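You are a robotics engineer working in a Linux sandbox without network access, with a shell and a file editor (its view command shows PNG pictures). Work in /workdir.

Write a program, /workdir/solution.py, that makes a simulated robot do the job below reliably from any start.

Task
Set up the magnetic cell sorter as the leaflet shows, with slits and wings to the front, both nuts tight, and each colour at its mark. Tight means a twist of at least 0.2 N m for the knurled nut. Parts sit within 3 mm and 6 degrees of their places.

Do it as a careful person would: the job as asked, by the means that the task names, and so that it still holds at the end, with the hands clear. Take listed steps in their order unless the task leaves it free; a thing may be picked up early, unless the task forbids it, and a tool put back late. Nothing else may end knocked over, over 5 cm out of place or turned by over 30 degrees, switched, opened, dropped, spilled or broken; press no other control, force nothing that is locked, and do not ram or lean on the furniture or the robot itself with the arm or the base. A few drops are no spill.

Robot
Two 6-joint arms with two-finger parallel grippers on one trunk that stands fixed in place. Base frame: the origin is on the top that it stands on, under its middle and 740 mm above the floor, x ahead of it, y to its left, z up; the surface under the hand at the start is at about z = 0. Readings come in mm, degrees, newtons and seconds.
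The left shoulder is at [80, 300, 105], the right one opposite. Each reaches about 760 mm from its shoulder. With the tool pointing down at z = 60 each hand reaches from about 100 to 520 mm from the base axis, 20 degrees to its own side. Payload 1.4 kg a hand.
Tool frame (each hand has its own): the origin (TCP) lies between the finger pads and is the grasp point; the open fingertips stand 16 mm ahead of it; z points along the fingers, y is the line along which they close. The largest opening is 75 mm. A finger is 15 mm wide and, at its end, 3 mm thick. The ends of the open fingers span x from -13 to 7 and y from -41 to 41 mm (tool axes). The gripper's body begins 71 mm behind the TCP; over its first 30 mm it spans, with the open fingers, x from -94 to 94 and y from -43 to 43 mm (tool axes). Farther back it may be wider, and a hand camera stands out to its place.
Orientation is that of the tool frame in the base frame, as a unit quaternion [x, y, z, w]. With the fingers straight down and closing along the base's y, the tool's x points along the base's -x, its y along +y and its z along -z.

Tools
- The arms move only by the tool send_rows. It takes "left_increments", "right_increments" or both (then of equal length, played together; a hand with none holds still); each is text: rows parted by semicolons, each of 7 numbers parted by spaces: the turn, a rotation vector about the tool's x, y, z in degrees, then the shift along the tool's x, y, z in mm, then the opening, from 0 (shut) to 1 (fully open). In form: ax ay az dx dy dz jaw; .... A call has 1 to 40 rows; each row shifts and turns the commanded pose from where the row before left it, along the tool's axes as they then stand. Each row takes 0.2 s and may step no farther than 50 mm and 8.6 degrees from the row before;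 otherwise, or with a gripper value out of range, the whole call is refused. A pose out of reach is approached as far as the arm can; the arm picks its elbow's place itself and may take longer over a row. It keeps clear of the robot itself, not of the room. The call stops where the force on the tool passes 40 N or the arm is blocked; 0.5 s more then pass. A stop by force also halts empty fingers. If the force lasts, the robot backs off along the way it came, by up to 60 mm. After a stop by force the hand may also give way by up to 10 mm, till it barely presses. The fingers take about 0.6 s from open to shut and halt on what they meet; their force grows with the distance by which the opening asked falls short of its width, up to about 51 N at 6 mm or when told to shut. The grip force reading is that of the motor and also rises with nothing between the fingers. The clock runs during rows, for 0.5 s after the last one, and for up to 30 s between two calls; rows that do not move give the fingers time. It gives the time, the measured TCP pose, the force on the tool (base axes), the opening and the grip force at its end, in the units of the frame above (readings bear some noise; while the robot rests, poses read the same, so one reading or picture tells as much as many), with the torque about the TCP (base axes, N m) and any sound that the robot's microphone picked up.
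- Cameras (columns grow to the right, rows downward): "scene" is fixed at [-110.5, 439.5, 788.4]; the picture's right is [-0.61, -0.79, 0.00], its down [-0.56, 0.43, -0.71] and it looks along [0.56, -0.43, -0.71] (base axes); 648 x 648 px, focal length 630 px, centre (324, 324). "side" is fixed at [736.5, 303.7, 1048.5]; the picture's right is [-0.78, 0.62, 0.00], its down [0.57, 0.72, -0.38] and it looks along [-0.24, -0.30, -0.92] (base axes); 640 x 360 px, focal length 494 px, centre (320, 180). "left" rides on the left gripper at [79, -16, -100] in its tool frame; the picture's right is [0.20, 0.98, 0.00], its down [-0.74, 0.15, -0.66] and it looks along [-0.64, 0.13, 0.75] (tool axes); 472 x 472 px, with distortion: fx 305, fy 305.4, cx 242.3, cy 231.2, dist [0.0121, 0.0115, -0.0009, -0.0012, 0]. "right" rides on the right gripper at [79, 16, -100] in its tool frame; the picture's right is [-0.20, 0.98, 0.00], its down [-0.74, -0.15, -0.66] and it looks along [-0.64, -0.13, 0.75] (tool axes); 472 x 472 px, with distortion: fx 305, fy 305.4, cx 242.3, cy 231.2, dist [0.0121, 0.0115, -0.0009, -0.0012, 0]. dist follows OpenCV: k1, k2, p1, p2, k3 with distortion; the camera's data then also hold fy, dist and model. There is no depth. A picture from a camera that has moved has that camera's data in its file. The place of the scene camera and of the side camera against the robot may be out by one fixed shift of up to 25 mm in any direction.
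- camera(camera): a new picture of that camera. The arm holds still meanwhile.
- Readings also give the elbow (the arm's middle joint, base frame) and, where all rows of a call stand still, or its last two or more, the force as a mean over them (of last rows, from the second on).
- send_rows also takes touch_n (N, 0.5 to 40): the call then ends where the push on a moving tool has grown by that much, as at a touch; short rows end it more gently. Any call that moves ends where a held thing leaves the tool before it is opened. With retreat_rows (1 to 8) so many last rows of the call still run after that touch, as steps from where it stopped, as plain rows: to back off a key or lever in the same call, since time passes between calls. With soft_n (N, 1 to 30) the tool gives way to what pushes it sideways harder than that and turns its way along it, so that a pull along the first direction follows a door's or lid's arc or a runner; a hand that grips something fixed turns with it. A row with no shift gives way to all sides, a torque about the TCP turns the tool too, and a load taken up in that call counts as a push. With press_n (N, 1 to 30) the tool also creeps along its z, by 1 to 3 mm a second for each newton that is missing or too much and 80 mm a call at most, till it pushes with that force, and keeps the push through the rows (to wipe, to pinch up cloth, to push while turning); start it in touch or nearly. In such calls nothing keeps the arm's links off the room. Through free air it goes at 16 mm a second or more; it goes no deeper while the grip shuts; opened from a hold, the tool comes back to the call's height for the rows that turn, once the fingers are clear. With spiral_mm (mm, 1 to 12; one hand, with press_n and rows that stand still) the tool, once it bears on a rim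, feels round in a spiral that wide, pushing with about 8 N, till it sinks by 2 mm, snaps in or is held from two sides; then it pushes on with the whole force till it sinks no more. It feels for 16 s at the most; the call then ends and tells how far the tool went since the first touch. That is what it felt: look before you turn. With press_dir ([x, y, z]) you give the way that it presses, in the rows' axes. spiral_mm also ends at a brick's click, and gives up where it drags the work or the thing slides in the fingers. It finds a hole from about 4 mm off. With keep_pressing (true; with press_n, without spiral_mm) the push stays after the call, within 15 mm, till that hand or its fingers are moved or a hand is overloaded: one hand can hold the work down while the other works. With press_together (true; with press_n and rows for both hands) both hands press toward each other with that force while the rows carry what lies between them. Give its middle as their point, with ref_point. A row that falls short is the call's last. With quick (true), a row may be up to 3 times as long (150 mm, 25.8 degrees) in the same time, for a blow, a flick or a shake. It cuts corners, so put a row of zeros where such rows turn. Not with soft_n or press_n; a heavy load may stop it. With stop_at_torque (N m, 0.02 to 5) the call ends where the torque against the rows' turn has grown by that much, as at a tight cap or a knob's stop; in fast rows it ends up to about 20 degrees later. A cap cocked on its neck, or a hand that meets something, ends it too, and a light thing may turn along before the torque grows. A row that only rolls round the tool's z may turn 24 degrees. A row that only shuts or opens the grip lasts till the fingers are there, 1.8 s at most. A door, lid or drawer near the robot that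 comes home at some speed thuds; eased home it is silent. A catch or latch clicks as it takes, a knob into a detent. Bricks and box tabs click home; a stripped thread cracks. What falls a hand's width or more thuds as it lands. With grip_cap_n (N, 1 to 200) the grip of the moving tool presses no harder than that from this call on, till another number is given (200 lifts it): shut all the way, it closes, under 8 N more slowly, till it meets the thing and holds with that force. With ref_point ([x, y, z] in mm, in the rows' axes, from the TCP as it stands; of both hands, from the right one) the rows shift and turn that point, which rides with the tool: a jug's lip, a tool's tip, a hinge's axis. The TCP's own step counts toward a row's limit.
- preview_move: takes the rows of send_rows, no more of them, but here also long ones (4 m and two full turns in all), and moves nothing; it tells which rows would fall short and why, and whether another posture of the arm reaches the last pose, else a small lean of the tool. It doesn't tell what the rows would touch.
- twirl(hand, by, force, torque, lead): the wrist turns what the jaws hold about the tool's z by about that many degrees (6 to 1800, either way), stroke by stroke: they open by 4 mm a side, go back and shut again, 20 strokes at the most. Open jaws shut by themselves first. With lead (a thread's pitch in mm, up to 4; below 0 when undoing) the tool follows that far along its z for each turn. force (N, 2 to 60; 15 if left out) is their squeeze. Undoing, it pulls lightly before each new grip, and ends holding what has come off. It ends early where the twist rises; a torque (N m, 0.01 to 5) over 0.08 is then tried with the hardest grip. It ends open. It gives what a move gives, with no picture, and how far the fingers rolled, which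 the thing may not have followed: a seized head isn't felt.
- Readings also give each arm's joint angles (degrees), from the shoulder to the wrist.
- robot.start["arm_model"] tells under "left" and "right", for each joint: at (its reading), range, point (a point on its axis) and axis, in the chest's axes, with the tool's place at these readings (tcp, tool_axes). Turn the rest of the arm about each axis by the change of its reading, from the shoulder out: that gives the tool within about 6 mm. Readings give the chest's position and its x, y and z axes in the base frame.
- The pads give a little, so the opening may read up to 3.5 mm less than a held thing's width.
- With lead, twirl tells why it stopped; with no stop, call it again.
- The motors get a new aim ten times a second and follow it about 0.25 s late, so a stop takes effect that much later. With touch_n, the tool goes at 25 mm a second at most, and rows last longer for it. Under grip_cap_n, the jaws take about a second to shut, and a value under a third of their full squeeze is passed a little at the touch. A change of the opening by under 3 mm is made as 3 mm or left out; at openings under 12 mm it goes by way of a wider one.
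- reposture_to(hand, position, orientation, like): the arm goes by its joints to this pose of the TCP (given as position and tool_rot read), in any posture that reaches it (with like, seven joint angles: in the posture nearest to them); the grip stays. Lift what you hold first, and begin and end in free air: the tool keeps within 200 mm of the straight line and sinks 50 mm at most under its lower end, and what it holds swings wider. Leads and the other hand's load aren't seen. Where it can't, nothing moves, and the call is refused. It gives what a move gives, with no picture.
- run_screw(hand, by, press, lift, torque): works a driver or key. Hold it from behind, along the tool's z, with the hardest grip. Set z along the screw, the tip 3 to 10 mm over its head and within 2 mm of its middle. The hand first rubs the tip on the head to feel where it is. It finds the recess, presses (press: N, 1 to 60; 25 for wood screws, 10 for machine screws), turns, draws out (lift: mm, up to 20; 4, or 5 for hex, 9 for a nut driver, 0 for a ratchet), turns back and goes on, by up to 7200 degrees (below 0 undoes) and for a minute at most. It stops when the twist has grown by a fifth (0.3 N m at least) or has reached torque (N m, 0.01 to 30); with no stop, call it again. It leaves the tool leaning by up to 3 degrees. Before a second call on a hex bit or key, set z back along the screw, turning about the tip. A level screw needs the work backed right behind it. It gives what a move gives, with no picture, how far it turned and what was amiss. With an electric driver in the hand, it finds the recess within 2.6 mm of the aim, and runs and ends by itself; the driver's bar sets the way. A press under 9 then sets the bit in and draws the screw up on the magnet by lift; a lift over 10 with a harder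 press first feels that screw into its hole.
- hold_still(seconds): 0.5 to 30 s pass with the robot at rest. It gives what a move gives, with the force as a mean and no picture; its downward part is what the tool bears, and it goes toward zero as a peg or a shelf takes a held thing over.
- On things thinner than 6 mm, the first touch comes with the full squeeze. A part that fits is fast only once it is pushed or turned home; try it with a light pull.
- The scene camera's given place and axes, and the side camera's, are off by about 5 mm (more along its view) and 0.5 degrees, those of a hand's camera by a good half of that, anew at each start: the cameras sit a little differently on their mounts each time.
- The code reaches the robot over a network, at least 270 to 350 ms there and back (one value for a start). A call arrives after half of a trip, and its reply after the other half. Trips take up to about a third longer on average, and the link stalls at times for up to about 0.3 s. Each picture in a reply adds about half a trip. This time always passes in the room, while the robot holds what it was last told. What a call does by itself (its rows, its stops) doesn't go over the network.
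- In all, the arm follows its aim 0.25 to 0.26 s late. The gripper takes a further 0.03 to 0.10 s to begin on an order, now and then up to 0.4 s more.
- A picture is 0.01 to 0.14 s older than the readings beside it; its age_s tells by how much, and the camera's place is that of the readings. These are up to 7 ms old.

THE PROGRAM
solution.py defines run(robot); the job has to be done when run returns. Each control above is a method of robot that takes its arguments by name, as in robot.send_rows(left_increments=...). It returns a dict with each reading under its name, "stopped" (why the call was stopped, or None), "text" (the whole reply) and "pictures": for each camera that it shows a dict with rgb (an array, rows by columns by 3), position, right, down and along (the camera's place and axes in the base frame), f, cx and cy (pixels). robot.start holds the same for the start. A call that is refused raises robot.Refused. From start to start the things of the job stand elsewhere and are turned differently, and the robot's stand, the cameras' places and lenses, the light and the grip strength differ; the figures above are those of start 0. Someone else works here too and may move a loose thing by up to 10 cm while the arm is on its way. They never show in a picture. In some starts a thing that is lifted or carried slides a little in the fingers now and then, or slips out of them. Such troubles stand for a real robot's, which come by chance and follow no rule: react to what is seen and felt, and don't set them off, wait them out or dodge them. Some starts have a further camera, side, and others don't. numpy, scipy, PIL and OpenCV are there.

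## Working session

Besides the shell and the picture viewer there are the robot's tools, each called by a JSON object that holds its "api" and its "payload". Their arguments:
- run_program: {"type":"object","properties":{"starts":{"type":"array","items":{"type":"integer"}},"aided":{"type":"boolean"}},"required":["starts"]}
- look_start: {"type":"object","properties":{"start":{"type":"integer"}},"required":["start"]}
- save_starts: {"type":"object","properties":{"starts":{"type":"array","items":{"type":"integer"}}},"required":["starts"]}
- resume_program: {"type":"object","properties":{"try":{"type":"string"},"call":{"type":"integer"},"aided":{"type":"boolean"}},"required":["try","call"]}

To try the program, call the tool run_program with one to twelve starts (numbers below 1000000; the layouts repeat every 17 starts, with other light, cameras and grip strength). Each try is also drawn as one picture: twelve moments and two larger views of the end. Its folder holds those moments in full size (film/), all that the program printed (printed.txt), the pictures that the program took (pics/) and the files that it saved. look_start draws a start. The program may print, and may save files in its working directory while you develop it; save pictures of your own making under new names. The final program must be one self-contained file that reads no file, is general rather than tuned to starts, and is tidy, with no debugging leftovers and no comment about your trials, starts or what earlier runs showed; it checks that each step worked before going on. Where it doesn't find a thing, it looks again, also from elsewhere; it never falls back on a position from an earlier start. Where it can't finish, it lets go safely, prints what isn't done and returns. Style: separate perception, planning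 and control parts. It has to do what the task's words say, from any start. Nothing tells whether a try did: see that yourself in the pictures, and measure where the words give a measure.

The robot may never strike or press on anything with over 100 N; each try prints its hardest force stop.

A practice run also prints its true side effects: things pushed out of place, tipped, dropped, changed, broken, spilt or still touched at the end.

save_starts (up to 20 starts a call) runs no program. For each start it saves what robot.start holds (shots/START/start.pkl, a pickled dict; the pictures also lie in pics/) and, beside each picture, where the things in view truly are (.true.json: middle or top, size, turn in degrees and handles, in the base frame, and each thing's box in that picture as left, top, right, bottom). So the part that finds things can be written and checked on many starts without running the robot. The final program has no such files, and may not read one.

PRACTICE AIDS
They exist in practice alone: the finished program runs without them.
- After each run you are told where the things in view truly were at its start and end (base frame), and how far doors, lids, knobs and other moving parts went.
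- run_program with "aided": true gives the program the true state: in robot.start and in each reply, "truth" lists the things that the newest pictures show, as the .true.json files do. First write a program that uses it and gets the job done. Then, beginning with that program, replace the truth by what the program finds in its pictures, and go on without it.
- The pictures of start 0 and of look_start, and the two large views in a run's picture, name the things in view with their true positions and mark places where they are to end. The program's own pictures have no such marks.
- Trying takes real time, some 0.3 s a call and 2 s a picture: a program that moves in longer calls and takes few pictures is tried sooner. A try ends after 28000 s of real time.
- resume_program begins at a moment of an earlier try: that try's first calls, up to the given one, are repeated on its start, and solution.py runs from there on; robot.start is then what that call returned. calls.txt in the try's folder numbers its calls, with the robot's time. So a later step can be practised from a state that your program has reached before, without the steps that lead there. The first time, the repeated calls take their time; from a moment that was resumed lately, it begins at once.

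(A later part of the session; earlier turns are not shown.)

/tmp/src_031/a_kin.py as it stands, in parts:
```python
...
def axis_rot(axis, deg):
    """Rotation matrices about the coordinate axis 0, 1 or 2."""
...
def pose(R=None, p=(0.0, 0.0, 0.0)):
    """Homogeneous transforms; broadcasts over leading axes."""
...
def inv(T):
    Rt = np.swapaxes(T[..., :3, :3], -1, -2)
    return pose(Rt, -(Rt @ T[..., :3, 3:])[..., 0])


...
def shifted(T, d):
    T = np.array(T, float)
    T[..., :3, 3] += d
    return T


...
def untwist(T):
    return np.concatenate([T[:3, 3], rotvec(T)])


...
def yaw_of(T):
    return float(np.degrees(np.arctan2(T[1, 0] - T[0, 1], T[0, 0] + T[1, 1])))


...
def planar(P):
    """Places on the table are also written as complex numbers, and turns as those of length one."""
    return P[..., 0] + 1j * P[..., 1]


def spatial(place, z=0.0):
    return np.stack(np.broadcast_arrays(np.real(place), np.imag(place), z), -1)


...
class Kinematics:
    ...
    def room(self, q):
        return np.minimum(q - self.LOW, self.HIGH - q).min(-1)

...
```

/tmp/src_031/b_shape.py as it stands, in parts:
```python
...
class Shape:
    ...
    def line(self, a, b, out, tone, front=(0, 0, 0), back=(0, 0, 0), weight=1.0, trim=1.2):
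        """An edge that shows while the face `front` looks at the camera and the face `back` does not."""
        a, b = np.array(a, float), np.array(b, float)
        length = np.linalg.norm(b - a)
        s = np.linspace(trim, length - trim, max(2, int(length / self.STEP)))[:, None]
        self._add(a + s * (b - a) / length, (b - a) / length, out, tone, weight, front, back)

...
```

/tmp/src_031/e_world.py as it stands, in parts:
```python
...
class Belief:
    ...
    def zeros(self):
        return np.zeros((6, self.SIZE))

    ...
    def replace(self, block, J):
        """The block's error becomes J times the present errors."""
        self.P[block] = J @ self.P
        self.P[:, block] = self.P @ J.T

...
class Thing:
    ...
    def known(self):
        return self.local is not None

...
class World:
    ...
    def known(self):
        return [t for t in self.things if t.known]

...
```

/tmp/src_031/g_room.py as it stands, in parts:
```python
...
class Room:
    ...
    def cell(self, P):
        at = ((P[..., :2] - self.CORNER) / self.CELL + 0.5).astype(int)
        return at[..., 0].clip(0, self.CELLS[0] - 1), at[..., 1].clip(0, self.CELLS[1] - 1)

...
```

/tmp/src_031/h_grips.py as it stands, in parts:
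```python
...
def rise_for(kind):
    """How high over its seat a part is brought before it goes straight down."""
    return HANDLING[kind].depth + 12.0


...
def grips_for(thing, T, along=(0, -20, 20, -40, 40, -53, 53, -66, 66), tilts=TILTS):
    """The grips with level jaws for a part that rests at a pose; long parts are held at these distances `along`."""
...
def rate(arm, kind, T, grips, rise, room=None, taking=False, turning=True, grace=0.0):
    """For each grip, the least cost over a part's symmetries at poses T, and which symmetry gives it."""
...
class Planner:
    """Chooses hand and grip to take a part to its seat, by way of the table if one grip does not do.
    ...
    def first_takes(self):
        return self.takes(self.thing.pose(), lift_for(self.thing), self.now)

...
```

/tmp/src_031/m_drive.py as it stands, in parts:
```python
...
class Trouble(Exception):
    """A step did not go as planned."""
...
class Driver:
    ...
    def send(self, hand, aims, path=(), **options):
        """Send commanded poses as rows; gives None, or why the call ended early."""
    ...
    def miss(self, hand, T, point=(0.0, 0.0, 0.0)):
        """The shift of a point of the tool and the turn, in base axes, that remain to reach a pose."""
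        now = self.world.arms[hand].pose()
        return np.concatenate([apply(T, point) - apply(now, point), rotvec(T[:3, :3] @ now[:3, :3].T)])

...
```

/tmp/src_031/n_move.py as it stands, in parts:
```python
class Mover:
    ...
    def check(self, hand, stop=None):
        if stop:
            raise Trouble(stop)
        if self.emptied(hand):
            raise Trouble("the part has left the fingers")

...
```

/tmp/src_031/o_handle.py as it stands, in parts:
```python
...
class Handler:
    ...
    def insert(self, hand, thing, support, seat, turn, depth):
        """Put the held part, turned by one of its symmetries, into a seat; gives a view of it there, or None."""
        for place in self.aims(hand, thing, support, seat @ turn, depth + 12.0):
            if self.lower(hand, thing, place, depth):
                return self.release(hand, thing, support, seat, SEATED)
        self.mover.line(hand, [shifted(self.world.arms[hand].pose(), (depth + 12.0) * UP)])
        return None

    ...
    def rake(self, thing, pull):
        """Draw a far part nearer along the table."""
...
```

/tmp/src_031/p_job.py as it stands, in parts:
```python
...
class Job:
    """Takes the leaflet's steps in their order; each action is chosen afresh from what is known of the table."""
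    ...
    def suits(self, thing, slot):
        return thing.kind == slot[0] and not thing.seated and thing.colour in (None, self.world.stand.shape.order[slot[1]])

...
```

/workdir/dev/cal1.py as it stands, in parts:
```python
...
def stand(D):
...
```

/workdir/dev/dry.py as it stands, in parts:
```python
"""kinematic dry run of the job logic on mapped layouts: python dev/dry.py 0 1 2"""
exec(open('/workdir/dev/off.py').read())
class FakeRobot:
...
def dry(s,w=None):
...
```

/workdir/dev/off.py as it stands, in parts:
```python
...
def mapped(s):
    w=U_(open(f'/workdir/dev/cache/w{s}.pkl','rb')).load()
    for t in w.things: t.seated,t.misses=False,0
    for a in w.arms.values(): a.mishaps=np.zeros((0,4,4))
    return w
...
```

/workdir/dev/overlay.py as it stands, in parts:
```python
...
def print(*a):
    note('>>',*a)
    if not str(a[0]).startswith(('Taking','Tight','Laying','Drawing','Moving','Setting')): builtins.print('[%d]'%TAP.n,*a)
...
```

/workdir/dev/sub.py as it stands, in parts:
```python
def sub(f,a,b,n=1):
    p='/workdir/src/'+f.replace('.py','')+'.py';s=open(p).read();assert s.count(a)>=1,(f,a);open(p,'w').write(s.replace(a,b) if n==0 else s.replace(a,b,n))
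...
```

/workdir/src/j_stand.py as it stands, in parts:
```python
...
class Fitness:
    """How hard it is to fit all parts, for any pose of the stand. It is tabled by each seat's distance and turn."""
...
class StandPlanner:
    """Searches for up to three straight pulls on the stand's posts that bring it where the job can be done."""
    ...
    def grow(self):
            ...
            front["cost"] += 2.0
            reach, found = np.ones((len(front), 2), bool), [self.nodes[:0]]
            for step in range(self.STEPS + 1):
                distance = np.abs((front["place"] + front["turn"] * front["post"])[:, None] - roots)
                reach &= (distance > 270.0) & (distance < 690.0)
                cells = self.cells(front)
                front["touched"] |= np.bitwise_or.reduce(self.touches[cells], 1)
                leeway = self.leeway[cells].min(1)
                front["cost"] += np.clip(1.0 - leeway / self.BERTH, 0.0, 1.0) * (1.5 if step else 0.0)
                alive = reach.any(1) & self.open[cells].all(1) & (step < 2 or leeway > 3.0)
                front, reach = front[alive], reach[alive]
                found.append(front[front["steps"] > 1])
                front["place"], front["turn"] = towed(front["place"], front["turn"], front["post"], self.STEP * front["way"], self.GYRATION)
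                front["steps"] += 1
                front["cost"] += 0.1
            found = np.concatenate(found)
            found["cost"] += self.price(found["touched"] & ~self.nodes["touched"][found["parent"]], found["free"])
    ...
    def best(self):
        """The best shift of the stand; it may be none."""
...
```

```bash
cd /workdir && cat src/h_grips.py
```

```text
# ------------------------------------------------------------ planning: grips

class Handling(NamedTuple):
    """How a kind of part is held and fitted."""
    width: float        # between the fingers
    force: float        # squeeze, N
    mass: float         # kg
    heights: tuple      # of the grip points on its upright axis
    depth: float        # how far it goes down once it has met its seat's mouth
    across: float       # how well it must be aimed, in mm and degrees
    turn: float
    push: float = 1.0   # how far below its seat it is aimed, to feel that it is borne
    guided: float = 0.0     # from how high over its seat it slides home by itself
    swivel: float = 1.5     # by how many degrees it may turn in the fingers


HANDLING = {
    "rack": Handling(38.0, 200.0, 0.05, (24.0, 31.0), FRAME_TOP - BASE_TOP, 0.8, 0.7),
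    "bar": Handling(36.0, 200.0, 0.28, (16.0,), POST_TOP - POST_SHOULDER, 0.6, 0.45),
    "nut": Handling(26.0, 200.0, 0.05, (10.0,), POST_TOP - NUT_START, 0.6, 1.0),
    "tube": Handling(12.0, 20.0, 0.0, (58.0,), RACK_TOP - TUBE_SEAT, 0.6, 1.0, guided=16.0, swivel=0.5),
    "column": Handling(16.0, 20.0, 0.0, (68.0,), COLUMN_NECK, 0.8, 1.2, guided=20.5, swivel=0.4),
    "strainer": Handling(22.0, 14.0, 0.0, (19.0,), STRAINER_NECK, 0.7, 1.2, push=7.0, swivel=0.6),
}
SPARE = 15.0        # how much wider than a part the fingers open to take it
NECK_GRIP, NECK_WIDTH = 2.0, 10.2       # where the head of a lying strainer cannot be reached, its neck is taken
FINGER_END = np.array([(5.8, 0, 15.3), (-7.5, 0, 15.3), (6.0, 0, -5.0), (-25.0, 0, -5.0)])
HAND_ENDS = np.array([(86, 0, -108, 26), (-87, 0, -62, 8), (-45, 0, -62, 8)], float)
TILTS = np.array([-42, -36, -28, -20, -10, 0, 8, 15, 20, 25, 30, 35, 40, 44, 47.0])


def seat_on_stand(kind, index=0):
    """Where a part belongs, in the stand's frame."""
    x, top = slot_x(index), POST_SHOULDER + BAR_TOP
    return pose(p={"rack": (0, SEAT_Y, BASE_TOP), "tube": (x, SEAT_Y, BASE_TOP + TUBE_SEAT),
                   "bar": (0, POST_Y - BAR_HOLE_Y, POST_SHOULDER), "nut": ((2 * index - 1) * POST_X, POST_Y, NUT_START),
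                   "column": (x, SEAT_Y, top - COLUMN_NECK),
                   "strainer": (x, SEAT_Y, top - COLUMN_NECK + COLUMN_TOP - STRAINER_NECK)}[kind])


def rise_for(kind):
    """How high over its seat a part is brought before it goes straight down."""
    return HANDLING[kind].depth + 12.0


def lift_for(thing):
    """How far a part must go straight up to be free."""
    holder = thing.parent
    if holder is None:
        return 30.0
    mouth = apply(holder.pose(), holder.shape.corners)[:, 2].max()
    return float(np.clip(mouth - thing.pose()[2, 3] + 10.0, 30.0, HANDLING[thing.kind].depth + 25.0))


def symmetries(kind):
    """Turns of a part about its upright axis that leave it as it is."""
    return pose(axis_rot(2, np.arange(0, 360, {"rack": 180, "bar": 360, "column": 360}.get(kind, 15))))


def by_neck(kind, grips):
    """Whether grips take a strainer by its neck."""
    return (kind == "strainer") & (grips[..., 2, 3] + 10.0 * grips[..., 2, 2] < NECK_GRIP + 4.0)


def width_at(kind, grip):
    """How wide a part is between the fingers of a grip."""
    return NECK_WIDTH if by_neck(kind, grip) else HANDLING[kind].width


def backed(T, distance):
    """Tool poses drawn back from a grip, upward and along the fingers."""
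    return shifted(T, distance * unit(UP - T[..., :3, 2]))


class Grips(NamedTuple):
    """Ways to hold a part: tool poses in its frame, each with a cost."""
    poses: np.ndarray
    cost: np.ndarray

    def cheapest(self, extra, count):
        cost = self.cost + extra
        keep = np.argsort(cost)[:min(count, np.isfinite(cost).sum())]
        return Grips(self.poses[keep], cost[keep]), keep


def grips_for(thing, T, along=(0, -20, 20, -40, 40, -53, 53, -66, 66), tilts=TILTS):
    """The grips with level jaws for a part that rests at a pose; long parts are held at these distances `along`."""
    handling = HANDLING[thing.kind]
    axis = T[:3, 2] if thing.small else T[:3, 0]
    points = [(x, 0, h) for x in ((0,) if thing.small else along) for h in handling.heights]
    if abs(axis[2]) > ERECT:
        headings = yaw_of(T) + (np.arange(0, 360, COLUMN_FACET) if thing.kind == "column" else np.zeros(1))
    else:
        headings = np.degrees(np.arctan2(axis[1], axis[0])) + np.array([0.0, 180.0])
        points += [(0, 0, NECK_GRIP)] * (thing.kind == "strainer")
    point, heading, tilt = (a.ravel() for a in np.meshgrid(np.arange(len(points)), headings, tilts))
    local, R = np.array(points, float)[point], tool_rot(heading, tilt)
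    tools = pose(R, apply(T, local) - 5.0 * R[:, :, 2])
    lowest = carry(tools, FINGER_END)[..., 2].min(1)
    tools = shifted(tools, -R[:, :, 2] * (np.maximum(T[2, 3] * (axis[2] > ERECT) + 2.5 - lowest, 0) / -R[:, 2, 2])[:, None])
    cost = ((tilt - 15.0) / 40.0) ** 2 + (local[:, 0] / 25.0) ** 2 * (2 * handling.mass + 0.05)
    cost += 3.0 * (thing.kind == "tube") * (axis[2] > ERECT) * (tilt < -22.0)    # the hand's camera would see it end on
    tools = inv(T) @ tools
    clear = (thing.shape.distance(carry(tools, HAND_ENDS[:, :3])) > HAND_ENDS[:, 3]).all(1)
    neck = by_neck(thing.kind, tools)
    clear &= ~neck | (carry(tools, FINGER_END)[..., 2].max(1) < STRAINER_NECK)
    return Grips(tools[clear], (cost + 0.05 * np.abs(local[:, 2] - handling.heights[0]) + 5.0 * neck)[clear])


def rate(arm, kind, T, grips, rise, room=None, taking=False, turning=True, grace=0.0):
    """For each grip, the least cost over a part's symmetries at poses T, and which symmetry gives it."""
    handling = HANDLING[kind]
    turned = symmetries(kind)[:None if turning else 1] @ grips.poses[:, None]
    upward = np.einsum("...i,gsij->...gsj", T[..., 2, :3], turned[..., :3, 1:3])
    hindered = by_neck(kind, turned) & (T[..., 2, 2, None, None] > ERECT)
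    level = np.nonzero((np.abs(upward[..., 0]) < 0.2) & (upward[..., 1] < 0.0) & ~hindered)
    tools = T[level[:-2]] @ turned[level[-2:]]
    between = [] if room is None else [backed(tools, Planner.HOVER) if taking else shifted(tools, (0, 0, rise / 2))]
    q, slack = arm.kin.inverse(inv(arm.foot) @ np.stack([tools, *between, shifted(tools, (0, 0, rise))]))
    slack = slack.min(0) - 20.0 * np.abs(tools[:, 2, 1]) - 14.0 * handling.mass + grace
    fit = slack > 3.5
    cost = (np.where(fit, 4.0 / np.maximum(slack - 2.0, 1e-3), np.inf) + ((q[0, :, 4] - 90) / 60) ** 2 + (q[0, :, 5] / 130) ** 2
            + (np.maximum(48.0 - q[0, :, 2], 0.0) / 12.0) ** 2 + arm.shyness(tools))
    if room is not None and fit.any():
        opening = handling.width + (SPARE if taking else 9.0)
        gap = room.clearance(arm.hand, q[:, fit], opening, floor=6.0, alone=True).min(0) + grace
        cost[fit] += np.where(gap > 1.9, 8.0 / np.maximum(gap, 1.0), np.inf)
    costs = np.full(upward.shape[:-1], np.inf)
    costs[level] = cost
    if kind == "nut" and T[..., 2, 3].min() > POST_SHOULDER:
        costs += (np.maximum(upward[..., 1] + 0.65, 0.0) / 0.15) ** 2   # a flat hand turns it badly
        costs = maximum_filter1d(costs, 3, mode="wrap")     # on its post, a nut must be free to turn some way
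    return costs.min(-1), costs.argmin(-1)


class Move(NamedTuple):
    """One pick and put: the hand, the tool's pose in the part's frame, and where the part goes, on which support."""
    cost: float
    hand: str
    grip: np.ndarray
    goal: np.ndarray
    final: bool
    support: Thing = None


class Planner:
    """Chooses hand and grip to take a part to its seat, by way of the table if one grip does not do.

    `reserved` are (shape, pose) pairs where nothing may be laid down; `later` is the room when the seat is due;
    `grace` is how many mm and degrees of the usual margins may be given up.
    """

    HOVER, LIFT, DETOUR = 55.0, 30.0, 1.0

    def __init__(self, world, thing, without=(), reserved=(), later=None, grace=0.0):
        self.world, self.thing, self.kind, self.grace = world, thing, thing.kind, grace
        self.now = Room(world, [thing, *without])
        self.table = Room(world, [thing, *without], reserved) if reserved else self.now
        self.later, self.turns = later or self.table, symmetries(thing.kind)

    def takes(self, T, lift, room):
        """For each hand the grips that can take the part from T, and the symmetries that go with them."""
        grips, found = grips_for(self.thing, T), {}
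        for hand, arm in self.world.arms.items():
            cost, turn = rate(arm, self.kind, T, grips, lift, room, True, grace=self.grace)
            some, keep = grips.cheapest(cost, len(cost))
            if len(keep):
                found[hand] = some, self.turns[turn[keep]]
        return found

    @cached_property
    def first_takes(self):
        return self.takes(self.thing.pose(), lift_for(self.thing), self.now)

    def direct(self, takes, goal, final):
        moves = []
        for hand, (grips, turns) in takes.items():
            rise, room = (rise_for(self.kind), self.later) if final else (self.LIFT, self.table)
            put, turn = rate(self.world.arms[hand], self.kind, goal, grips, rise, room, grace=self.grace * final)
            cost = grips.cost + (2.0 if final else 1.0) * put
            k = cost.argmin()
            moves.append(Move(cost[k], hand, turns[k] @ grips.poses[k], goal @ self.turns[turn[k]] @ inv(turns[k]), final))
        return min((m for m in moves if np.isfinite(m.cost)), key=lambda m: m.cost, default=None)

    def postures(self):
        """How the part can rest on the table, each with the turns that make a difference."""
        found, T = [], self.thing.pose()
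        if self.kind not in ("tube", "column"):
            found.append((np.eye(4), np.arange(0, {"bar": 360, "rack": 180}.get(self.kind, 1), 20)))
        if self.thing.small and T[2, 2] < ERECT:
            found.append((shifted(T, -self.thing.middle() * (1, 1, 0)), np.arange(0, 360 if T[2, 2] > -ERECT else 1, 30)))
            if T[2, 2] < -0.3:
                found.append((self.thing.shape.tipped(90.0), np.arange(0, 360, 30)))
        return found

    def free_places(self, posture, yaws):
        """Poses of the part on the bare table, well clear of everything else, each with a cost for crowding."""
        spots = np.mgrid[80:620:30, -620:620:30, 0:1].reshape(3, -1).T
        reach = np.min([np.abs(planar(spots) - arm.root()) for arm in self.world.arms.values()], 0)
        spots = spots[(self.world.inland(spots) > 0) & (reach < 600.0)]
        places = (pose(axis_rot(2, yaws)[:, None], spots) @ posture).reshape(-1, 4, 4)
        points = carry(places, self.thing.shape.skin(20.0)) * (1, 1, 0)
        free = np.flatnonzero((self.world.inland(points).min(1) > 0) & (self.table.gaps(points) > 13.0))
        free = np.random.default_rng(0).permutation(free)[:450]
        return places[free], 40.0 / self.table.gaps(points[free], levels=slice(None))

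    def detour(self, goal):
        """The first move of the cheapest way to the seat over places on the table; its cost is for the whole way.

        The room round a place is only checked once a way leads over it.
        """
        postures = self.postures()
        if not postures:
            return None
        places, crowded = (np.concatenate(some) for some in zip(*(self.free_places(*p) for p in postures)))
        grips = Grips(*(np.concatenate(some) for some in zip(*(grips_for(self.thing, T) for T, _ in postures))))

        def costs(T, rise, room=None, taking=False, grace=0.0):
            return np.concatenate([rate(arm, self.kind, T, grips, rise, room, taking, grace=grace)[0] + grips.cost / 2
                                   for arm in self.world.arms.values()], -1)

        end = 2.0 * costs(goal, rise_for(self.kind), self.later, grace=self.grace)
        if not len(places) or not np.isfinite(end).any():
            return None
        first = np.min([(rate(self.world.arms[hand], self.kind, places, Grips(some.poses[:60], None), self.LIFT)[0]
                         + some.cost[:60]).min(-1) for hand, (some, _) in self.first_takes.items()], 0)
        take = np.concatenate([costs(some, self.LIFT) for some in np.array_split(places, len(places) // 100 + 1)]) + 1.5
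        put, checked, moves = take.copy(), set(), {}
        for _ in range(250):
            to_go, onward = end, np.full(len(end), -1)
            for _ in range(3):
                value = (take + to_go).min(1) + crowded + self.DETOUR
                via = put + value[:, None]
                onward = np.where(via.min(0) < to_go, via.argmin(0), onward)
                to_go = np.minimum(to_go, via.min(0))
            way = [(first + 1.5 * ~np.isin(np.arange(len(places)), list(moves)) + value).argmin()]
            if not np.isfinite(first[way[0]] + value[way[0]]):
                return None
            while len(way) < 4 and onward[(take[way[-1]] + to_go).argmin()] >= 0:
                way.append(onward[(take[way[-1]] + to_go).argmin()])
            if way[0] not in moves:
                moves[way[0]] = self.direct(self.first_takes, places[way[0]], False)
                first[way[0]] = moves[way[0]].cost if moves[way[0]] else np.inf
            elif checked.issuperset(way):
                return moves[way[0]]._replace(cost=first[way[0]] + value[way[0]])
            for k in set(way) - checked if moves[way[0]] else ():
                take[k], put[k] = costs(places[k], self.LIFT, self.later, True), costs(places[k], self.LIFT, self.table)
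                checked.add(k)
        return None

    def by_holder(self, goal):
        """A move to a free slot of the part's holder from which it can go to its seat; its cost is for both."""
        holder, moves = self.world.column_holder if self.kind == "column" else self.world.tube_holder, []
        taken = [t.local[0, 3] for t in self.world.known() if t.parent is holder]
        for slot in [holder_slot(self.kind, i) for i in range(4 if holder.known else 0)]:
            if all(abs(x - slot[0, 3]) > 10.0 for x in taken):
                first = self.direct(self.first_takes, holder.pose() @ slot, True)
                second = first and self.direct(self.takes(first.goal, rise_for(self.kind), self.now), goal, True)
                if second:
                    moves.append(Move(first.cost / 2 + second.cost + self.DETOUR, first.hand, first.grip, slot, False, holder))
        return min(moves, key=lambda m: m.cost, default=None)

    def best(self, goal):
        """The next move toward the seat, or None."""
        move = self.direct(self.first_takes, goal, True)
        if self.first_takes and (move is None or move.cost > 13.0):
            first = (self.kind in HOLDER_FLOOR and self.by_holder(goal)) or self.detour(goal)
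            if first is not None and (move is None or first.cost < move.cost):
                return first
        return move
```

```bash
cd /workdir && sed -n 12,80p dev/dry.py | cut -c1-260; head -5 dev/off.py | cut -c1-200
```

```text
        if r<0: print('   !! room %.1f'%r)
        a.q=a.reading_for(C[-1]);a.q=a.q+C[-1]-a.true_joints()
        if not s.world.held_by(h) and s.opening[h]>0: a.width=s.opening[h]
    def learn_sag(s,h): pass
    def allows(s,h,p): return True
    def settle(s,*a,**k): s.time+=3;return True
    def relax(s,h): s.time+=1
    def jaws(s,h,o,f=None): s.opening[h]=o;s.world.arms[h].width=o;s.time+=2;return o
def fake_look(s,cam):
    v=type('V',(),{})();v.verdict={t:True for t in s.world.things};v.T=s.world.cameras[cam].camera()[0];s.drive.time+=.5;return v
def fake_shut(s,h,width,force): s.drive.opening[h]=0;s.world.arms[h].width=width
def fake_locate(s,t,near=None,guesses=()): n=len(next(s.tour(t.middle())));return True
_swing=Tightener.swing
def fake_swing(s,h,place,grip,a,b,pace=42):
    _swing(s,h,place,grip,a,b,pace);n=s.handler.touched
    if n.parent is s.world.stand and b<a: n.local=shifted(n.local,-UP*(a-b)/360*1.25)
_tight=Tightener.tighten
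def fake_tighten(s,n,seat):
    b=best_stroke(s.world,n);print('   stroke',b[0],b[2]-b[3],'tilt %.0f'%np.degrees(np.arccos(-b[1][2,2])));_tight(s,n,seat)
_pick=Handler.pick
def fake_pick(s,h,t,g):
    T=t.pose()@g;print('   ',h,t.middle()[:2].round(),'tilt %.0f'%np.degrees(np.arccos(np.clip(-T[2,2],-1,1))));_pick(s,h,t,g)
Scout.look,Handler.shut,Scout.locate,Tightener.swing,Tightener.tighten,Handler.pick=fake_look,fake_shut,fake_locate,fake_swing,fake_tighten,fake_pick
_lower=Handler.lower
def fake_lower(s,h,t,p,d):
    _lower(s,h,t,p,d);s.mover.line(h,[p@inv(t.local)]);return True
Handler.lower=fake_lower
_travel=Mover.travel
def fake_travel(s,h,q):
    ok=_travel(s,h,q)
    if not ok:
        w=s.world;R=Room(w);a=w.arms[h];wd=max(a.width,s.drive.opening[h]);c=s.cargo(h)
        print('   no way',h,a.true_joints().round(),q.round(),'other',w.arms[other_than(h)].q.round(),'gaps %.1f %.1f'%(R.clearance(h,a.true_joints(),wd,c),R.clearance(h,q,wd,c)),'\n     from',why(w,R,h,a.true_joints(),wd),'\n     to',why(w,R,h,q,wd))
        cv2.imwrite('/tmp/noway.png',plan_img(w))
    return ok
Mover.travel=fake_travel
def dry(s,w=None):
    w=w or mapped(s)
    for t in w.things: t.origin=None
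    for a in w.arms.values(): a.width=75.
    job=Job.__new__(Job);W,D=World,Driver
    globals().update(World=lambda st:w,Driver=type('D',(),dict(__new__=lambda c,r,w:FakeDriver(w),SLOW=12.,CREEP=4.,FAST=42.)))
    job.__init__(type('R',(),dict(start=None,Refused=FakeRobot.Refused))());globals().update(World=W,Driver=D)
    job.surveyed=True;job.setbacks=(Trouble,)
    ims=[plan_img(w)];t0=time.time();_f=job.fetch
    def fetch(slot):
        if len(ims)==1: ims.append(plan_img(w))
        _f(slot)
    job.fetch=fetch;globals()['JOB']=job;job.work();job.finish();print('== layout',s,'robot time %.0f'%job.drive.time,'cpu %.0f'%(time.time()-t0));return ims
if __name__=='__main__':
    for s in sys.argv[1:]:
        ims=dry(int(s));cv2.imwrite(f'/tmp/dry{s}.png',np.hstack(ims))
exec(open('/workdir/dev/common.py').read())
_draw=draw
exec(open('/workdir/dev/kit.py').read())
draw=_draw
exec(open('/workdir/dev/plan.py').read())
```

```bash
cd /workdir && cat > /tmp/a4.py <<'E'
exec(open('/workdir/dev/off.py').read())
import inspect
srcj=open('/workdir/src/j_stand.py').read()
for s in map(int,sys.argv[1:]):
    w=mapped(s)
    for t in w.things: t.origin=None
    for a in w.arms.values(): a.width=75.;a.mishaps=np.zeros((0,4,4))
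    fit=Fitness(w)
    for wt in (0.0,0.7,1.5):
        exec(srcj.replace('(1.5 if step','(%s if step'%wt))
        sp=StandPlanner(w,fit);sh=sp.best();G=sh.goal
        lee=[sp.leeway[sp.room.cell(spatial(planar(t.track[:,:3,3])[:,None]+planar(t.track[:,:3,0])[:,None]*sp.RIM))].min(1)[1:].min().round() for t in sh.tows]
        print(s,wt,'goal',G[:2,3].round(),round(yaw_of(G)),'fitness %.1f'%fit(planar(G[:3,3])[None],planar(G[:3,0])[None])[0],'leeway',[int(x) for x in lee],[p.name for p in sh.in_the_way],flush=True)
E
export OMP_NUM_THREADS=1; (python /tmp/a4.py 0 1 2 3 4 5 > /tmp/o1.txt 2>&1 & python /tmp/a4.py 6 7 8 9 10 13 > /tmp/o2.txt 2>&1; wait); cat /tmp/o1.txt /tmp/o2.txt
```

```text
0 0.0 goal [384.  89.] -109 fitness 16.6 leeway [23] []
0 0.7 goal [384.  89.] -109 fitness 16.6 leeway [23] []
0 1.5 goal [393.  99.] -103 fitness 17.5 leeway [38] []
1 0.0 goal [ 440. -208.] -142 fitness 17.2 leeway [17] []
1 0.7 goal [ 405. -280.] -166 fitness 15.2 leeway [77, 42] []
1 1.5 goal [ 395. -264.] -153 fitness 15.6 leeway [77, 52] []
2 0.0 goal [ 362. -184.] -158 fitness 14.8 leeway [34, 17, 20] ['yellow strainer']
2 0.7 goal [ 376. -215.] -151 fitness 15.1 leeway [34, 17, 48] ['yellow strainer']
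2 1.5 goal [ 376. -215.] -151 fitness 15.1 leeway [34, 17, 48] ['yellow strainer']
3 0.0 goal [ 385. -142.] 68 fitness 24.6 leeway [46, 23, 22] ['orange strainer']
3 0.7 goal [ 392. -199.] 53 fitness 24.7 leeway [46, 36, 25] ['orange strainer']
3 1.5 goal [ 392. -199.] 53 fitness 24.7 leeway [46, 36, 25] ['orange strainer']
4 0.0 goal [ 407. -291.] -177 fitness 14.6 leeway [27, 46] []
4 0.7 goal [ 417. -288.] -177 fitness 14.6 leeway [27, 65] []
4 1.5 goal [ 411. -314.] 178 fitness 14.6 leeway [50, 44, 48] []
5 0.0 goal [429.  23.] -148 fitness 21.2 leeway [85, 37, 23] ['green strainer', 'blue strainer']
5 0.7 goal [ 389. -267.] 158 fitness 18.1 leeway [53, 49, 34] ['rack', 'blue strainer', 'nut']
5 1.5 goal [430. 208.] 166 fitness 19.5 leeway [57, 41, 39] ['orange strainer', 'nut']
6 0.0 goal [ 382. -275.] -167 fitness 16.9 leeway [44, 17] []
6 0.7 goal [ 361. -294.] -174 fitness 17.1 leeway [44, 44] []
6 1.5 goal [ 354. -286.] -168 fitness 17.3 leeway [44, 46] []
7 0.0 goal [474. 220.] 174 fitness 17.2 leeway [21, 25, 63] ['bar']
7 0.7 goal [472. 226.] 172 fitness 16.9 leeway [21, 71, 80] ['bar']
7 1.5 goal [472. 226.] 172 fitness 16.9 leeway [21, 71, 80] ['bar']
8 0.0 goal [ 433. -303.] 174 fitness 17.0 leeway [40, 37, 46] ['green strainer']
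8 0.7 goal [ 395. -292.] 176 fitness 17.1 leeway [40, 45, 53] ['green strainer']
8 1.5 goal [ 395. -292.] 176 fitness 17.1 leeway [40, 45, 53] ['green strainer']
9 0.0 goal [334.  47.] 145 fitness 18.7 leeway [53, 21] []
9 0.7 goal [362.  33.] 144 fitness 18.7 leeway [47, 26] []
9 1.5 goal [402.   9.] 140 fitness 19.1 leeway [47, 35] []
10 0.0 goal [420.  -0.] 133 fitness 18.2 leeway [136, 59, 22] ['rack', 'nut']
10 0.7 goal [420.  -0.] 133 fitness 18.2 leeway [136, 59, 22] ['rack', 'nut']
10 1.5 goal [434.  43.] -120 fitness 17.4 leeway [155, 149, 45] ['rack', 'green strainer']
13 0.0 goal [ 357. -173.] -6 fitness 17.4 leeway [] []
13 0.7 goal [ 357. -173.] -6 fitness 17.4 leeway [] []
13 1.5 goal [ 357. -173.] -6 fitness 17.4 leeway [] []
```

```bash
cd /workdir && cat > /tmp/a5.py <<'E'
src=open('/workdir/dev/dry.py').read().split("if __name__")[0]
exec(src)
_fetch=Job.fetch
class Stop(BaseException): pass
def fetch(s,slot):
    if slot[0]=='strainer':
        w=s.world;print('stand',w.stand.pose()[:2,3],yaw_of(w.stand.pose()))
        for i in range(4):
            sup,seat=s.seat(('strainer',i));goal=sup.pose()@seat
            part=[t for t in w.known() if s.suits(t,('strainer',i))][0]
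            print(i,part.name,part.pose()[:3,3].round(),'up',part.pose()[2,2].round(2),'goal',goal[:3,3].round())
            for g in (0,1,2):
                p=Planner(w,part,grace=g);gr=grips_for(part,np.eye(4))
                print('  grace',g,'takes',{h:len(v[0].cost) for h,v in p.first_takes.items()},'best',(lambda m:m and (round(m.cost,1),m.hand,m.final))(p.best(goal)))
                for h,a in w.arms.items():
                    print('     ',h,'noroom',rate(a,'strainer',goal,gr,rise_for('strainer'),grace=g)[0].round(1)[8:],'room',rate(a,'strainer',goal,gr,rise_for('strainer'),p.later,grace=g)[0].round(1)[8:])
        raise Stop()
    _fetch(s,slot)
Job.fetch=fetch
_p=print
try: dry(0)
except Stop: pass
E
OMP_NUM_THREADS=1 python /tmp/a5.py | sed -n '/^stand/,$p' | cut -c1-170
```

```text
stand [400.99  51.98] -103.21139043813739
0 green strainer [272. 233.   0.] up 1.0 goal [413. 111. 180.]
  grace 0 takes {'left': 14, 'right': 5} best (np.float64(5.8), 'left', True)
      left noroom [inf 0.4 0.2 0.2 0.1 0.1 0.1] room [inf 2.4 2.2 2.2 2.1 2.1 2.1]
      right noroom [inf inf inf inf inf 0.5 0.2] room [inf inf inf inf inf 2.5 2.2]
  grace 1 takes {'left': 14, 'right': 5} best (np.float64(4.9), 'left', True)
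      left noroom [inf 0.4 0.2 0.1 0.1 0.1 0.1] room [inf 2.  1.8 1.7 1.7 1.7 1.7]
      right noroom [inf inf inf inf inf 0.4 0.2] room [inf inf inf inf inf 2.  1.8]
  grace 2 takes {'left': 15, 'right': 5} best (np.float64(4.3), 'left', True)
      left noroom [2.  0.4 0.2 0.1 0.1 0.1 0.1] room [3.3 1.7 1.5 1.5 1.4 1.4 1.4]
      right noroom [inf inf inf inf inf 0.4 0.2] room [inf inf inf inf inf 1.7 1.5]
1 orange strainer [ 452. -106.    1.] up 1.0 goal [403.  72. 180.]
  grace 0 takes {'left': 3, 'right': 15} best (np.float64(5.6), 'right', True)
      left noroom [inf 0.5 0.2 0.2 0.1 0.1 0.1] room [inf 2.5 2.2 2.2 2.1 2.1 2.1]
      right noroom [inf inf inf inf 0.2 0.1 0.1] room [inf inf inf inf 2.2 2.1 2.1]
  grace 1 takes {'left': 3, 'right': 15} best (np.float64(4.7), 'right', True)
      left noroom [inf 0.5 0.2 0.2 0.1 0.1 0.1] room [inf 2.1 1.8 1.8 1.7 1.7 1.7]
      right noroom [inf inf inf inf 0.2 0.1 0.1] room [inf inf inf inf 1.8 1.7 1.7]
  grace 2 takes {'left': 3, 'right': 15} best (np.float64(4.1), 'right', True)
      left noroom [inf 0.4 0.2 0.2 0.1 0.1 0.1] room [inf 1.7 1.6 1.5 1.5 1.4 1.4]
      right noroom [inf inf inf inf 0.2 0.1 0.1] room [inf inf inf inf 1.5 1.5 1.4]
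2 blue strainer [344. -89.   1.] up 1.0 goal [394.  33. 180.]
  grace 0 takes {'left': 2, 'right': 8} best (np.float64(5.8), 'right', True)
      left noroom [inf 0.8 0.3 0.2 0.1 0.1 0.1] room [inf 2.8 2.3 2.2 2.1 2.1 2.1]
      right noroom [inf inf inf 0.2 0.1 0.1 0.1] room [inf inf inf 2.2 2.1 2.1 2.1]
  grace 1 takes {'left': 2, 'right': 9} best (np.float64(4.9), 'right', True)
      left noroom [inf 0.6 0.2 0.2 0.1 0.1 0.1] room [inf 2.2 1.8 1.8 1.7 1.7 1.7]
      right noroom [inf inf 1.9 0.2 0.1 0.1 0.1] room [inf inf 3.5 1.8 1.7 1.7 1.7]
  grace 2 takes {'left': 2, 'right': 9} best (np.float64(4.2), 'right', True)
      left noroom [inf 0.6 0.2 0.2 0.1 0.1 0.1] room [inf 1.9 1.6 1.5 1.5 1.4 1.4]
      right noroom [inf inf 1.3 0.2 0.1 0.1 0.1] room [inf inf 2.6 1.5 1.5 1.4 1.4]
3 yellow strainer [  83. -162.   11.] up -0.0 goal [385.  -6. 180.]
  grace 0 takes {} best None
      left noroom [inf inf 0.3 0.2 0.1 0.1 0.1] room [inf inf 2.3 2.2 2.1 2.1 2.1]
      right noroom [inf 2.1 0.3 0.2 0.1 0.1 0.1] room [inf 4.1 2.3 2.2 2.1 2.1 2.1]
  grace 1 takes {'right': 1} best (np.float64(18.1), 'right', False)
      left noroom [inf inf 0.3 0.2 0.1 0.1 0.1] room [inf inf 1.9 1.8 1.7 1.7 1.7]
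      right noroom [inf 1.4 0.3 0.2 0.1 0.1 0.1] room [inf 3.  1.9 1.8 1.7 1.7 1.7]
  grace 2 takes {'right': 1} best (np.float64(16.5), 'right', False)
      left noroom [inf 1.7 0.3 0.2 0.1 0.1 0.1] room [inf 3.  1.6 1.5 1.5 1.4 1.4]
      right noroom [inf 1.  0.3 0.2 0.1 0.1 0.1] room [inf 2.4 1.6 1.5 1.5 1.4 1.4]
```

```bash
cd /workdir && cat > /tmp/e2.py <<'E'
import sys; sys.path.insert(0,'dev')
from sub import sub,cut
sub('o_handle','''        """Take the hand, and what it has hold of, along the table, making up for how far it trails."""
        self.mover.line(hand, tools[1:], 10.0)
        for _ in range(3):
            rest = self.drive.miss(hand, tools[-1])[:3] * (1, 1, 0)
            if np.linalg.norm(rest) > 6.0:
                aim = self.drive.aim[hand]
                self.mover.check(hand, self.drive.send(hand, [shifted(aim, s * rest) for s in (0.25, 0.5, 0.75, 1.0)]))
''','''        """Take the hand, and what it has hold of, along the table; each leg makes up for how far it trails and twists."""
        drive, arm, twist = self.drive, self.world.arms[hand], 0.0
        ends = [*range(2, len(tools) - 1, 2), -1, -1, -1]
        self.mover.line(hand, tools[1:3], 10.0)
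        for before, tool in zip(tools[ends], tools[ends[1:]]):
            trail, aim, step = drive.miss(hand, before), drive.aim[hand], untwist(inv(before) @ tool)
            if np.linalg.norm(aim[:3, 3] - arm.pose()[:3, 3]) > self.MOST_TRAIL:
                raise Trouble("the load does not follow the hand")
            more = np.clip(twist + 0.7 * trail[5], -self.MOST_TWIST, self.MOST_TWIST) - twist
            shift, twist = (before[:3, :3] @ step[:3] + 0.8 * trail[:3]) * (1, 1, 0), twist + more
            if np.linalg.norm(shift) > 5.0:
                turn = more + before[2, :3] @ step[3:]
                shares = np.linspace(0.0, 1.0, 3 + int(np.linalg.norm(shift) / 12.0))[1:]
                self.mover.check(hand, drive.send(hand, pose(axis_rot(2, shares * turn) @ aim[:3, :3], aim[:3, 3] + shares[:, None] * shift)))
''')
sub('o_handle','''    OFFSETS = (0.0, 0.0, 1.5, -1.5, 1.3j, -1.3j)
''','''    OFFSETS = (0.0, 0.0, 1.5, -1.5, 1.3j, -1.3j)
    MOST_TRAIL, MOST_TWIST = 125.0, 16.0
''')
E
python /tmp/e2.py; grep -n "def pose\|def untwist\|def axis_rot\|def shifted\|def twist" -A9 src/a_kin.py | head -70; cat dev/build.sh; grep -n "resume" -B1 -A12 dev/overlay.py | head -60; grep -n "class Pull" -A10 src/i_rake.py; grep -n "track" src/i_rake.py
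```

```text
35:def axis_rot(axis, deg):
36-    """Rotation matrices about the coordinate axis 0, 1 or 2."""
37-    a = np.radians(np.asarray(deg, float))
38-    i, j = (axis + 1) % 3, (axis + 2) % 3
39-    R = np.zeros(a.shape + (3, 3))
40-    R[..., axis, axis] = 1.0
41-    R[..., i, i] = R[..., j, j] = np.cos(a)
42-    R[..., j, i] = np.sin(a)
43-    R[..., i, j] = -np.sin(a)
44-    return R
--
47:def pose(R=None, p=(0.0, 0.0, 0.0)):
48-    """Homogeneous transforms; broadcasts over leading axes."""
49-    R = np.eye(3) if R is None else np.asarray(R, float)
50-    p = np.asarray(p, float)
51-    T = np.zeros(np.broadcast_shapes(R.shape[:-2], p.shape[:-1]) + (4, 4))
52-    T[..., :3, :3] = R
53-    T[..., :3, 3] = p
54-    T[..., 3, 3] = 1.0
55-    return T
56-
--
76:def shifted(T, d):
77-    T = np.array(T, float)
78-    T[..., :3, 3] += d
79-    return T
80-
81-
82-def rotvec(R):
83-    return np.degrees(cv2.Rodrigues(np.ascontiguousarray(R[:3, :3]))[0].ravel())
84-
85-
--
90:def twist(v):
91-    return pose(from_rotvec(v[3:]), v[:3])
92-
93-
94:def untwist(T):
95-    return np.concatenate([T[:3, 3], rotvec(T)])
96-
97-
98-def adjoint(T):
99-    """Carries a small motion (mm, degrees) from the frame T to the frame that T is given in."""
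100-    A = np.zeros((6, 6))
101-    A[:3, :3] = A[3:, 3:] = T[:3, :3]
102-    x, y, z = np.radians(T[:3, 3])
103-    A[:3, 3:] = np.array([[0, -z, y], [z, 0, -x], [-y, x, 0]]) @ T[:3, :3]
#!/bin/bash
cd /workdir; cat src/[a-z]_*.py > solution.py; [ "$1" = final ] || cat dev/overlay.py >> solution.py; python -c "import ast;ast.parse(open('solution.py').read())" && echo built
87-        if robot.start['time_s']>0:
88:            f=open('/workdir/dev/resume.txt').read().split();JOB=loads(f[0]);TAP.n=JOB.saved;JOB.drive.robot=TAP;open('resumed.txt','w').write(f[0]) if record else 0
89-            JOB.MOST_STEPS=int(f[1]) if len(f)>1 else 160
90-            JOB.work()
91-            if len(f)<2: JOB.finish()
92-        else: _run(TAP)
93-    except Exception:
94-        if not record: raise
95-        note(traceback.format_exc());builtins.print(traceback.format_exc()[-700:])
96-    builtins.print('calls',TAP.n,'time %.0f cpu %.0f'%(TAP.t,_time.process_time()-t0))
12:class Pull(NamedTuple):
13-    """A pull along the table: the tool's poses, and the poses of the part that they bring along."""
14-    cost: float
15-    hand: str
16-    gripped: bool
17-    tools: np.ndarray
18-    track: np.ndarray
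19-
20-
21-class Raker:
22-    """Plans to draw a part nearer that lies too far off to be lifted: by its end, or with a fingertip on its top."""
18:    track: np.ndarray
123:        T, arms = pull.track[-1], self.world.arms.values()
```

```bash
cd /workdir && sed -n 20,131p src/i_rake.py; grep -c "rake.*gripped\|rake.*True" runs/031_start*/log.txt; grep -h " rake " runs/031_start*/log.txt | cut -c1-120 | head -30
```

```text
class Raker:
    """Plans to draw a part nearer that lies too far off to be lifted: by its end, or with a fingertip on its top."""

    TIP = np.array([(x, y, 15.3) for x in (5.8, -7.5) for y in (-3.0, 3.0)])
    STANCES = np.array(list(product(np.arange(-45, 46, 7.5), (36, 42, 47, 52, 56, 59, 62, 64, 66, 68, 70),
                                    np.arange(-105, 106, 15))), float)
    STEP, STEPS, HOVER, OVERHANG = 20.0, 10, 22.0, 7.0

    def __init__(self, world, thing, room=None):
        self.world, self.thing, self.room = world, thing, room or Room(world, [thing])
        self.T = thing.pose()
        self.skin = apply(self.T, thing.shape.skin(10.0))
        self.top, self.middle = self.skin[:, 2].max(), planar(apply(self.T, thing.shape.ball()[0]))

    def reach(self, hand, tools):
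        """The joint angles for poses of the tool, and whether the arm can stretch that far."""
        arm = self.world.arms[hand]
        q = arm.kin.inverse(inv(arm.foot) @ tools)[0]
        return q, arm.kin.room(q + arm.kin.STRETCH) > 1.5

    def gap(self, hand, tools, width):
        """The free room round the arm at poses of the tool; negative where they are out of reach."""
        q, fit = self.reach(hand, tools)
        gap = np.full(fit.shape, -1.0)
        if fit.any():
            gap[fit] = self.room.clearance(hand, q[fit], width, floor=7.0, alone=True)
        return gap

    def touches(self, hand, spot):
        """(cost, tool pose, point of contact) for the shut fingers laid over the part's far edge, or as near that as they get."""
        arm = self.world.arms[hand]
        outward = np.exp(1j * np.angle(spot - arm.root()))
        swerve, tilt, roll = self.STANCES[::1 if self.thing.small else 4].T
        R = tool_rot(np.angle(outward, deg=True) + swerve, tilt) @ axis_rot(2, roll)
        corners = carry(pose(R), self.TIP)
        weight = np.exp(corners[..., 2:].min(1, keepdims=True) - corners[..., 2:])
        tip = (weight * corners).sum(1) / weight.sum(1)
        ahead = outward * np.exp(1j * np.radians(swerve))[:, None]
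        along = np.arange(0.0, 250.0, 2.0)
        inside = self.thing.shape.distance(apply(inv(self.T), spatial(spot + along * ahead, 0.7 * self.top))) < 1.0
        edge = (along * inside).max(1)
        along = edge[:, None] + np.arange(self.OVERHANG, -(12.0 if self.thing.small else 24.0), -4.0)
        tools = pose(R[:, None], spatial(spot + along * ahead, self.top) - tip[:, None])
        q, reach = self.reach(hand, tools)
        stance, step = np.nonzero(reach)
        if self.thing.small:    # it tumbles unless the flat of the finger lies over all of it, nearly level
            cost = 2.5 * np.minimum(step, 4) + (0.6 * np.maximum(55.0 - tilt, 0.0) + 4.0 * np.cos(np.radians(roll)) ** 2)[stance]
        else:
            cost = np.minimum(step, 4) + np.abs(np.sin(np.radians(2 * roll)))[stance]
        cost = (cost + 0.04 * tilt[stance] + ((q[reach, 4] - 90.0) / 25.0) ** 2 + 0.06 * np.maximum(42.0 - q[reach, 2], 0.0)
                + arm.shyness(tools[reach]))
        tools, contacts, found = tools[reach], (spot + np.minimum(along, edge[:, None]) * ahead)[reach], []
        for some in np.array_split(np.argsort(cost), len(cost) // 300 + 1):
            if len(found) < 20 and len(some):
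                gap = np.minimum(self.gap(hand, tools[some], 0.0), self.gap(hand, shifted(tools[some], self.HOVER * UP), 0.0))
                found += [(cost[k] + 25.0 / free, tools[k], contacts[k]) for k, free in zip(some, gap) if free > 4.0]
        return found

    def grips(self, hand):
        """(cost, tool pose, None) for grips on a long part."""
        reach = self.thing.shape.corners[:, 0].max() - 12.0
        grips = grips_for(self.thing, self.T, reach * np.array([-1, -0.8, 0.8, 1]))
        cost, turn = rate(self.world.arms[hand], self.thing.kind, self.T, grips, 5.0, self.room, True)
        tools = self.T @ symmetries(self.thing.kind)[turn] @ grips.poses
        return [(0.3 * cost[k], tools[k], None) for k in np.flatnonzero(np.isfinite(cost))]

    def worth(self, poses):
        """How hard it is to grip the part at each of these poses."""
        grips, middle = grips_for(self.thing, self.T), planar(carry(poses, self.thing.shape.ball()[0][None])[:, 0])
        return np.min([np.minimum((rate(arm, self.thing.kind, poses, grips, Planner.LIFT)[0] + grips.cost).min(-1), 14.0)
                       + 0.06 * np.maximum(np.abs(middle - arm.root()) - 590.0, 0) for arm in self.world.arms.values()], 0)

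    def pull(self, hand, cost, tool, contact, swerve):
        back = self.world.arms[hand].root() - planar(tool[:3, 3]) if contact is None else -planar(tool[:3, 2])
        way = self.STEP * np.exp(1j * (np.angle(back) + np.radians(swerve)))
        tools = pose(tool[:3, :3], tool[:3, 3] + spatial(way * np.arange(self.STEPS)))
        states, shape = [(self.middle, 1.0 + 0j)], self.thing.shape
        point = 0.0 if contact is None or self.thing.small else contact - self.middle
        for _ in tools[1:]:
            states.append(towed(*states[-1], point, way, 0.6 * shape.ball()[1]))
        moves = lying_at(*np.array(states).T) @ pose(p=-spatial(self.middle))
        swept = self.room.gaps(carry(moves, self.skin * (1, 1, 0)))
        gap = np.minimum.accumulate(self.gap(hand, tools, 0.0 if contact is not None else HANDLING[self.thing.kind].width + SPARE))
        count = int(np.cumprod((gap > 3.0) & (swept >= min(swept[0], 8.0))).sum())
        if count < 3:
            return None
        costs = self.worth(moves[2:count] @ self.T) + 0.15 * np.arange(2, count) + 15.0 / gap[2:count]
        count = costs.argmin() + 3
        return Pull(cost + costs.min() + (swerve / 15.0) ** 2, hand, contact is None, tools[:count], moves[:count] @ self.T)

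    def holds(self):
        """(hand, cost, tool pose, point of contact) for the best few ways to get hold of the part."""
        half = 0.0 if self.thing.small else self.thing.shape.corners[:, 0].max() - 14.0
        spots = self.middle + planar(self.T[:3, 0]) * np.unique(half * np.linspace(-1, 1, 5))
        found = []
        for hand in HANDS:
            for some in [self.touches(hand, spot) for spot in spots] + ([] if self.thing.small else [self.grips(hand)]):
                found += [(hand, *hold) for hold in sorted(some, key=lambda hold: hold[0])[:(12 if self.thing.small else 4):3]]
        return found

    def frees(self, pull):
        """Whether the part can be taken after a pull, or has at least come in from afar."""
        T, arms = pull.track[-1], self.world.arms.values()
        return (min(abs(self.middle - arm.root()) for arm in arms) > 600.0
                or any(np.isfinite(rate(arm, self.thing.kind, T, grips_for(self.thing, T), Planner.LIFT, self.room, True)[0]).any()
                       for arm in arms))

    def best(self):
        """The best pull, or None."""
        pulls = [self.pull(*hold, swerve) for hold in self.holds() for swerve in (0.0, -18.0, 18.0)]
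        return next(filter(self.frees, sorted(filter(None, pulls), key=lambda pull: pull.cost)), None)
runs/031_start80/log.txt:0
runs/031_start81/log.txt:0
runs/031_start82/log.txt:0
runs/031_start83/log.txt:0
runs/031_start84/log.txt:1
runs/031_start85/log.txt:0
runs/031_start86/log.txt:0
runs/031_start87/log.txt:0
runs/031_start88/log.txt:0
runs/031_start89/log.txt:0
runs/031_start90/log.txt:0
runs/031_start91/log.txt:0
[34 66s]  rake right bar tip tilt 36 (696 -14) 177 -> (581 -16) -166
[49 109s]  rake right nut tip tilt 56 (744 -80) -0 -> (605 -69) -0
[69 145s]  rake right nut tip tilt 59 (730 -83) -0 -> (590 -79) -0
[89 184s]  rake right nut tip tilt 56 (688 -87) -177 -> (608 -88) -177
[371 850s]  rake right green tube tip tilt 56 (195 -489) 0 -> (158 -474) 0
[33 64s]  rake right blue strainer tip tilt 52 (167 302) -0 -> (185 267) -0
[54 113s]  rake left rack tip tilt 66 (792 51) 159 -> (657 -11) -153
[103 208s]  rake right nut tip tilt 59 (710 -91) 0 -> (610 -91) 0
[32 65s]  rake right bar tip tilt 47 (728 -14) -168 -> (696 -28) -157
[33 65s]  rake left bar tip tilt 62 (762 18) 0 -> (665 68) -29
[61 123s]  rake left bar gripped tilt 40 (718 37) -6 -> (673 78) -6
[79 157s]  rake right nut tip tilt 68 (758 -32) 0 -> (700 -46) 0
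[100 200s]  rake left nut tip tilt 64 (696 -50) -0 -> (656 -48) -0
[32 64s]  rake left rack tip tilt 47 (684 94) 60 -> (598 133) 133
[420 788s]  rake right nut tip tilt 56 (708 -126) 0 -> (608 -113) 0
[32 65s]  rake left bar tip tilt 36 (721 92) -148 -> (704 124) 173
[76 164s]  rake right nut tip tilt 56 (707 -92) 0 -> (669 -104) 0
[34 64s]  rake left bar tip tilt 64 (763 149) -89 -> (652 181) -30
[32 64s]  rake left bar tip tilt 70 (770 37) 175 -> (708 105) 153
[47 108s]  rake left bar tip tilt 62 (768 37) 175 -> (696 84) 147
[68 146s]  rake right nut tip tilt 59 (712 -118) 0 -> (633 -104) 0
[33 64s]  rake right bar tip tilt 64 (777 51) -121 -> (666 -35) -156
[56 118s]  rake left bar tip tilt 68 (766 38) -124 -> (648 99) -60
[75 154s]  rake left bar tip tilt 68 (762 40) -122 -> (662 121) -57
[93 185s]  rake left bar tip tilt 66 (758 42) -121 -> (643 118) -60
[105 210s]  rake left bar tip tilt 70 (758 42) -121 -> (643 118) -60
[121 238s]  rake right bar tip tilt 62 (756 43) -120 -> (663 -33) -153
[140 277s]  rake left bar tip tilt 66 (735 28) -133 -> (650 118) -65
[164 320s]  rake left bar tip tilt 62 (720 37) -123 -> (633 124) -56
[199 371s]  rake left bar tip tilt 36 (657 91) -77 -> (600 126) -35
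```

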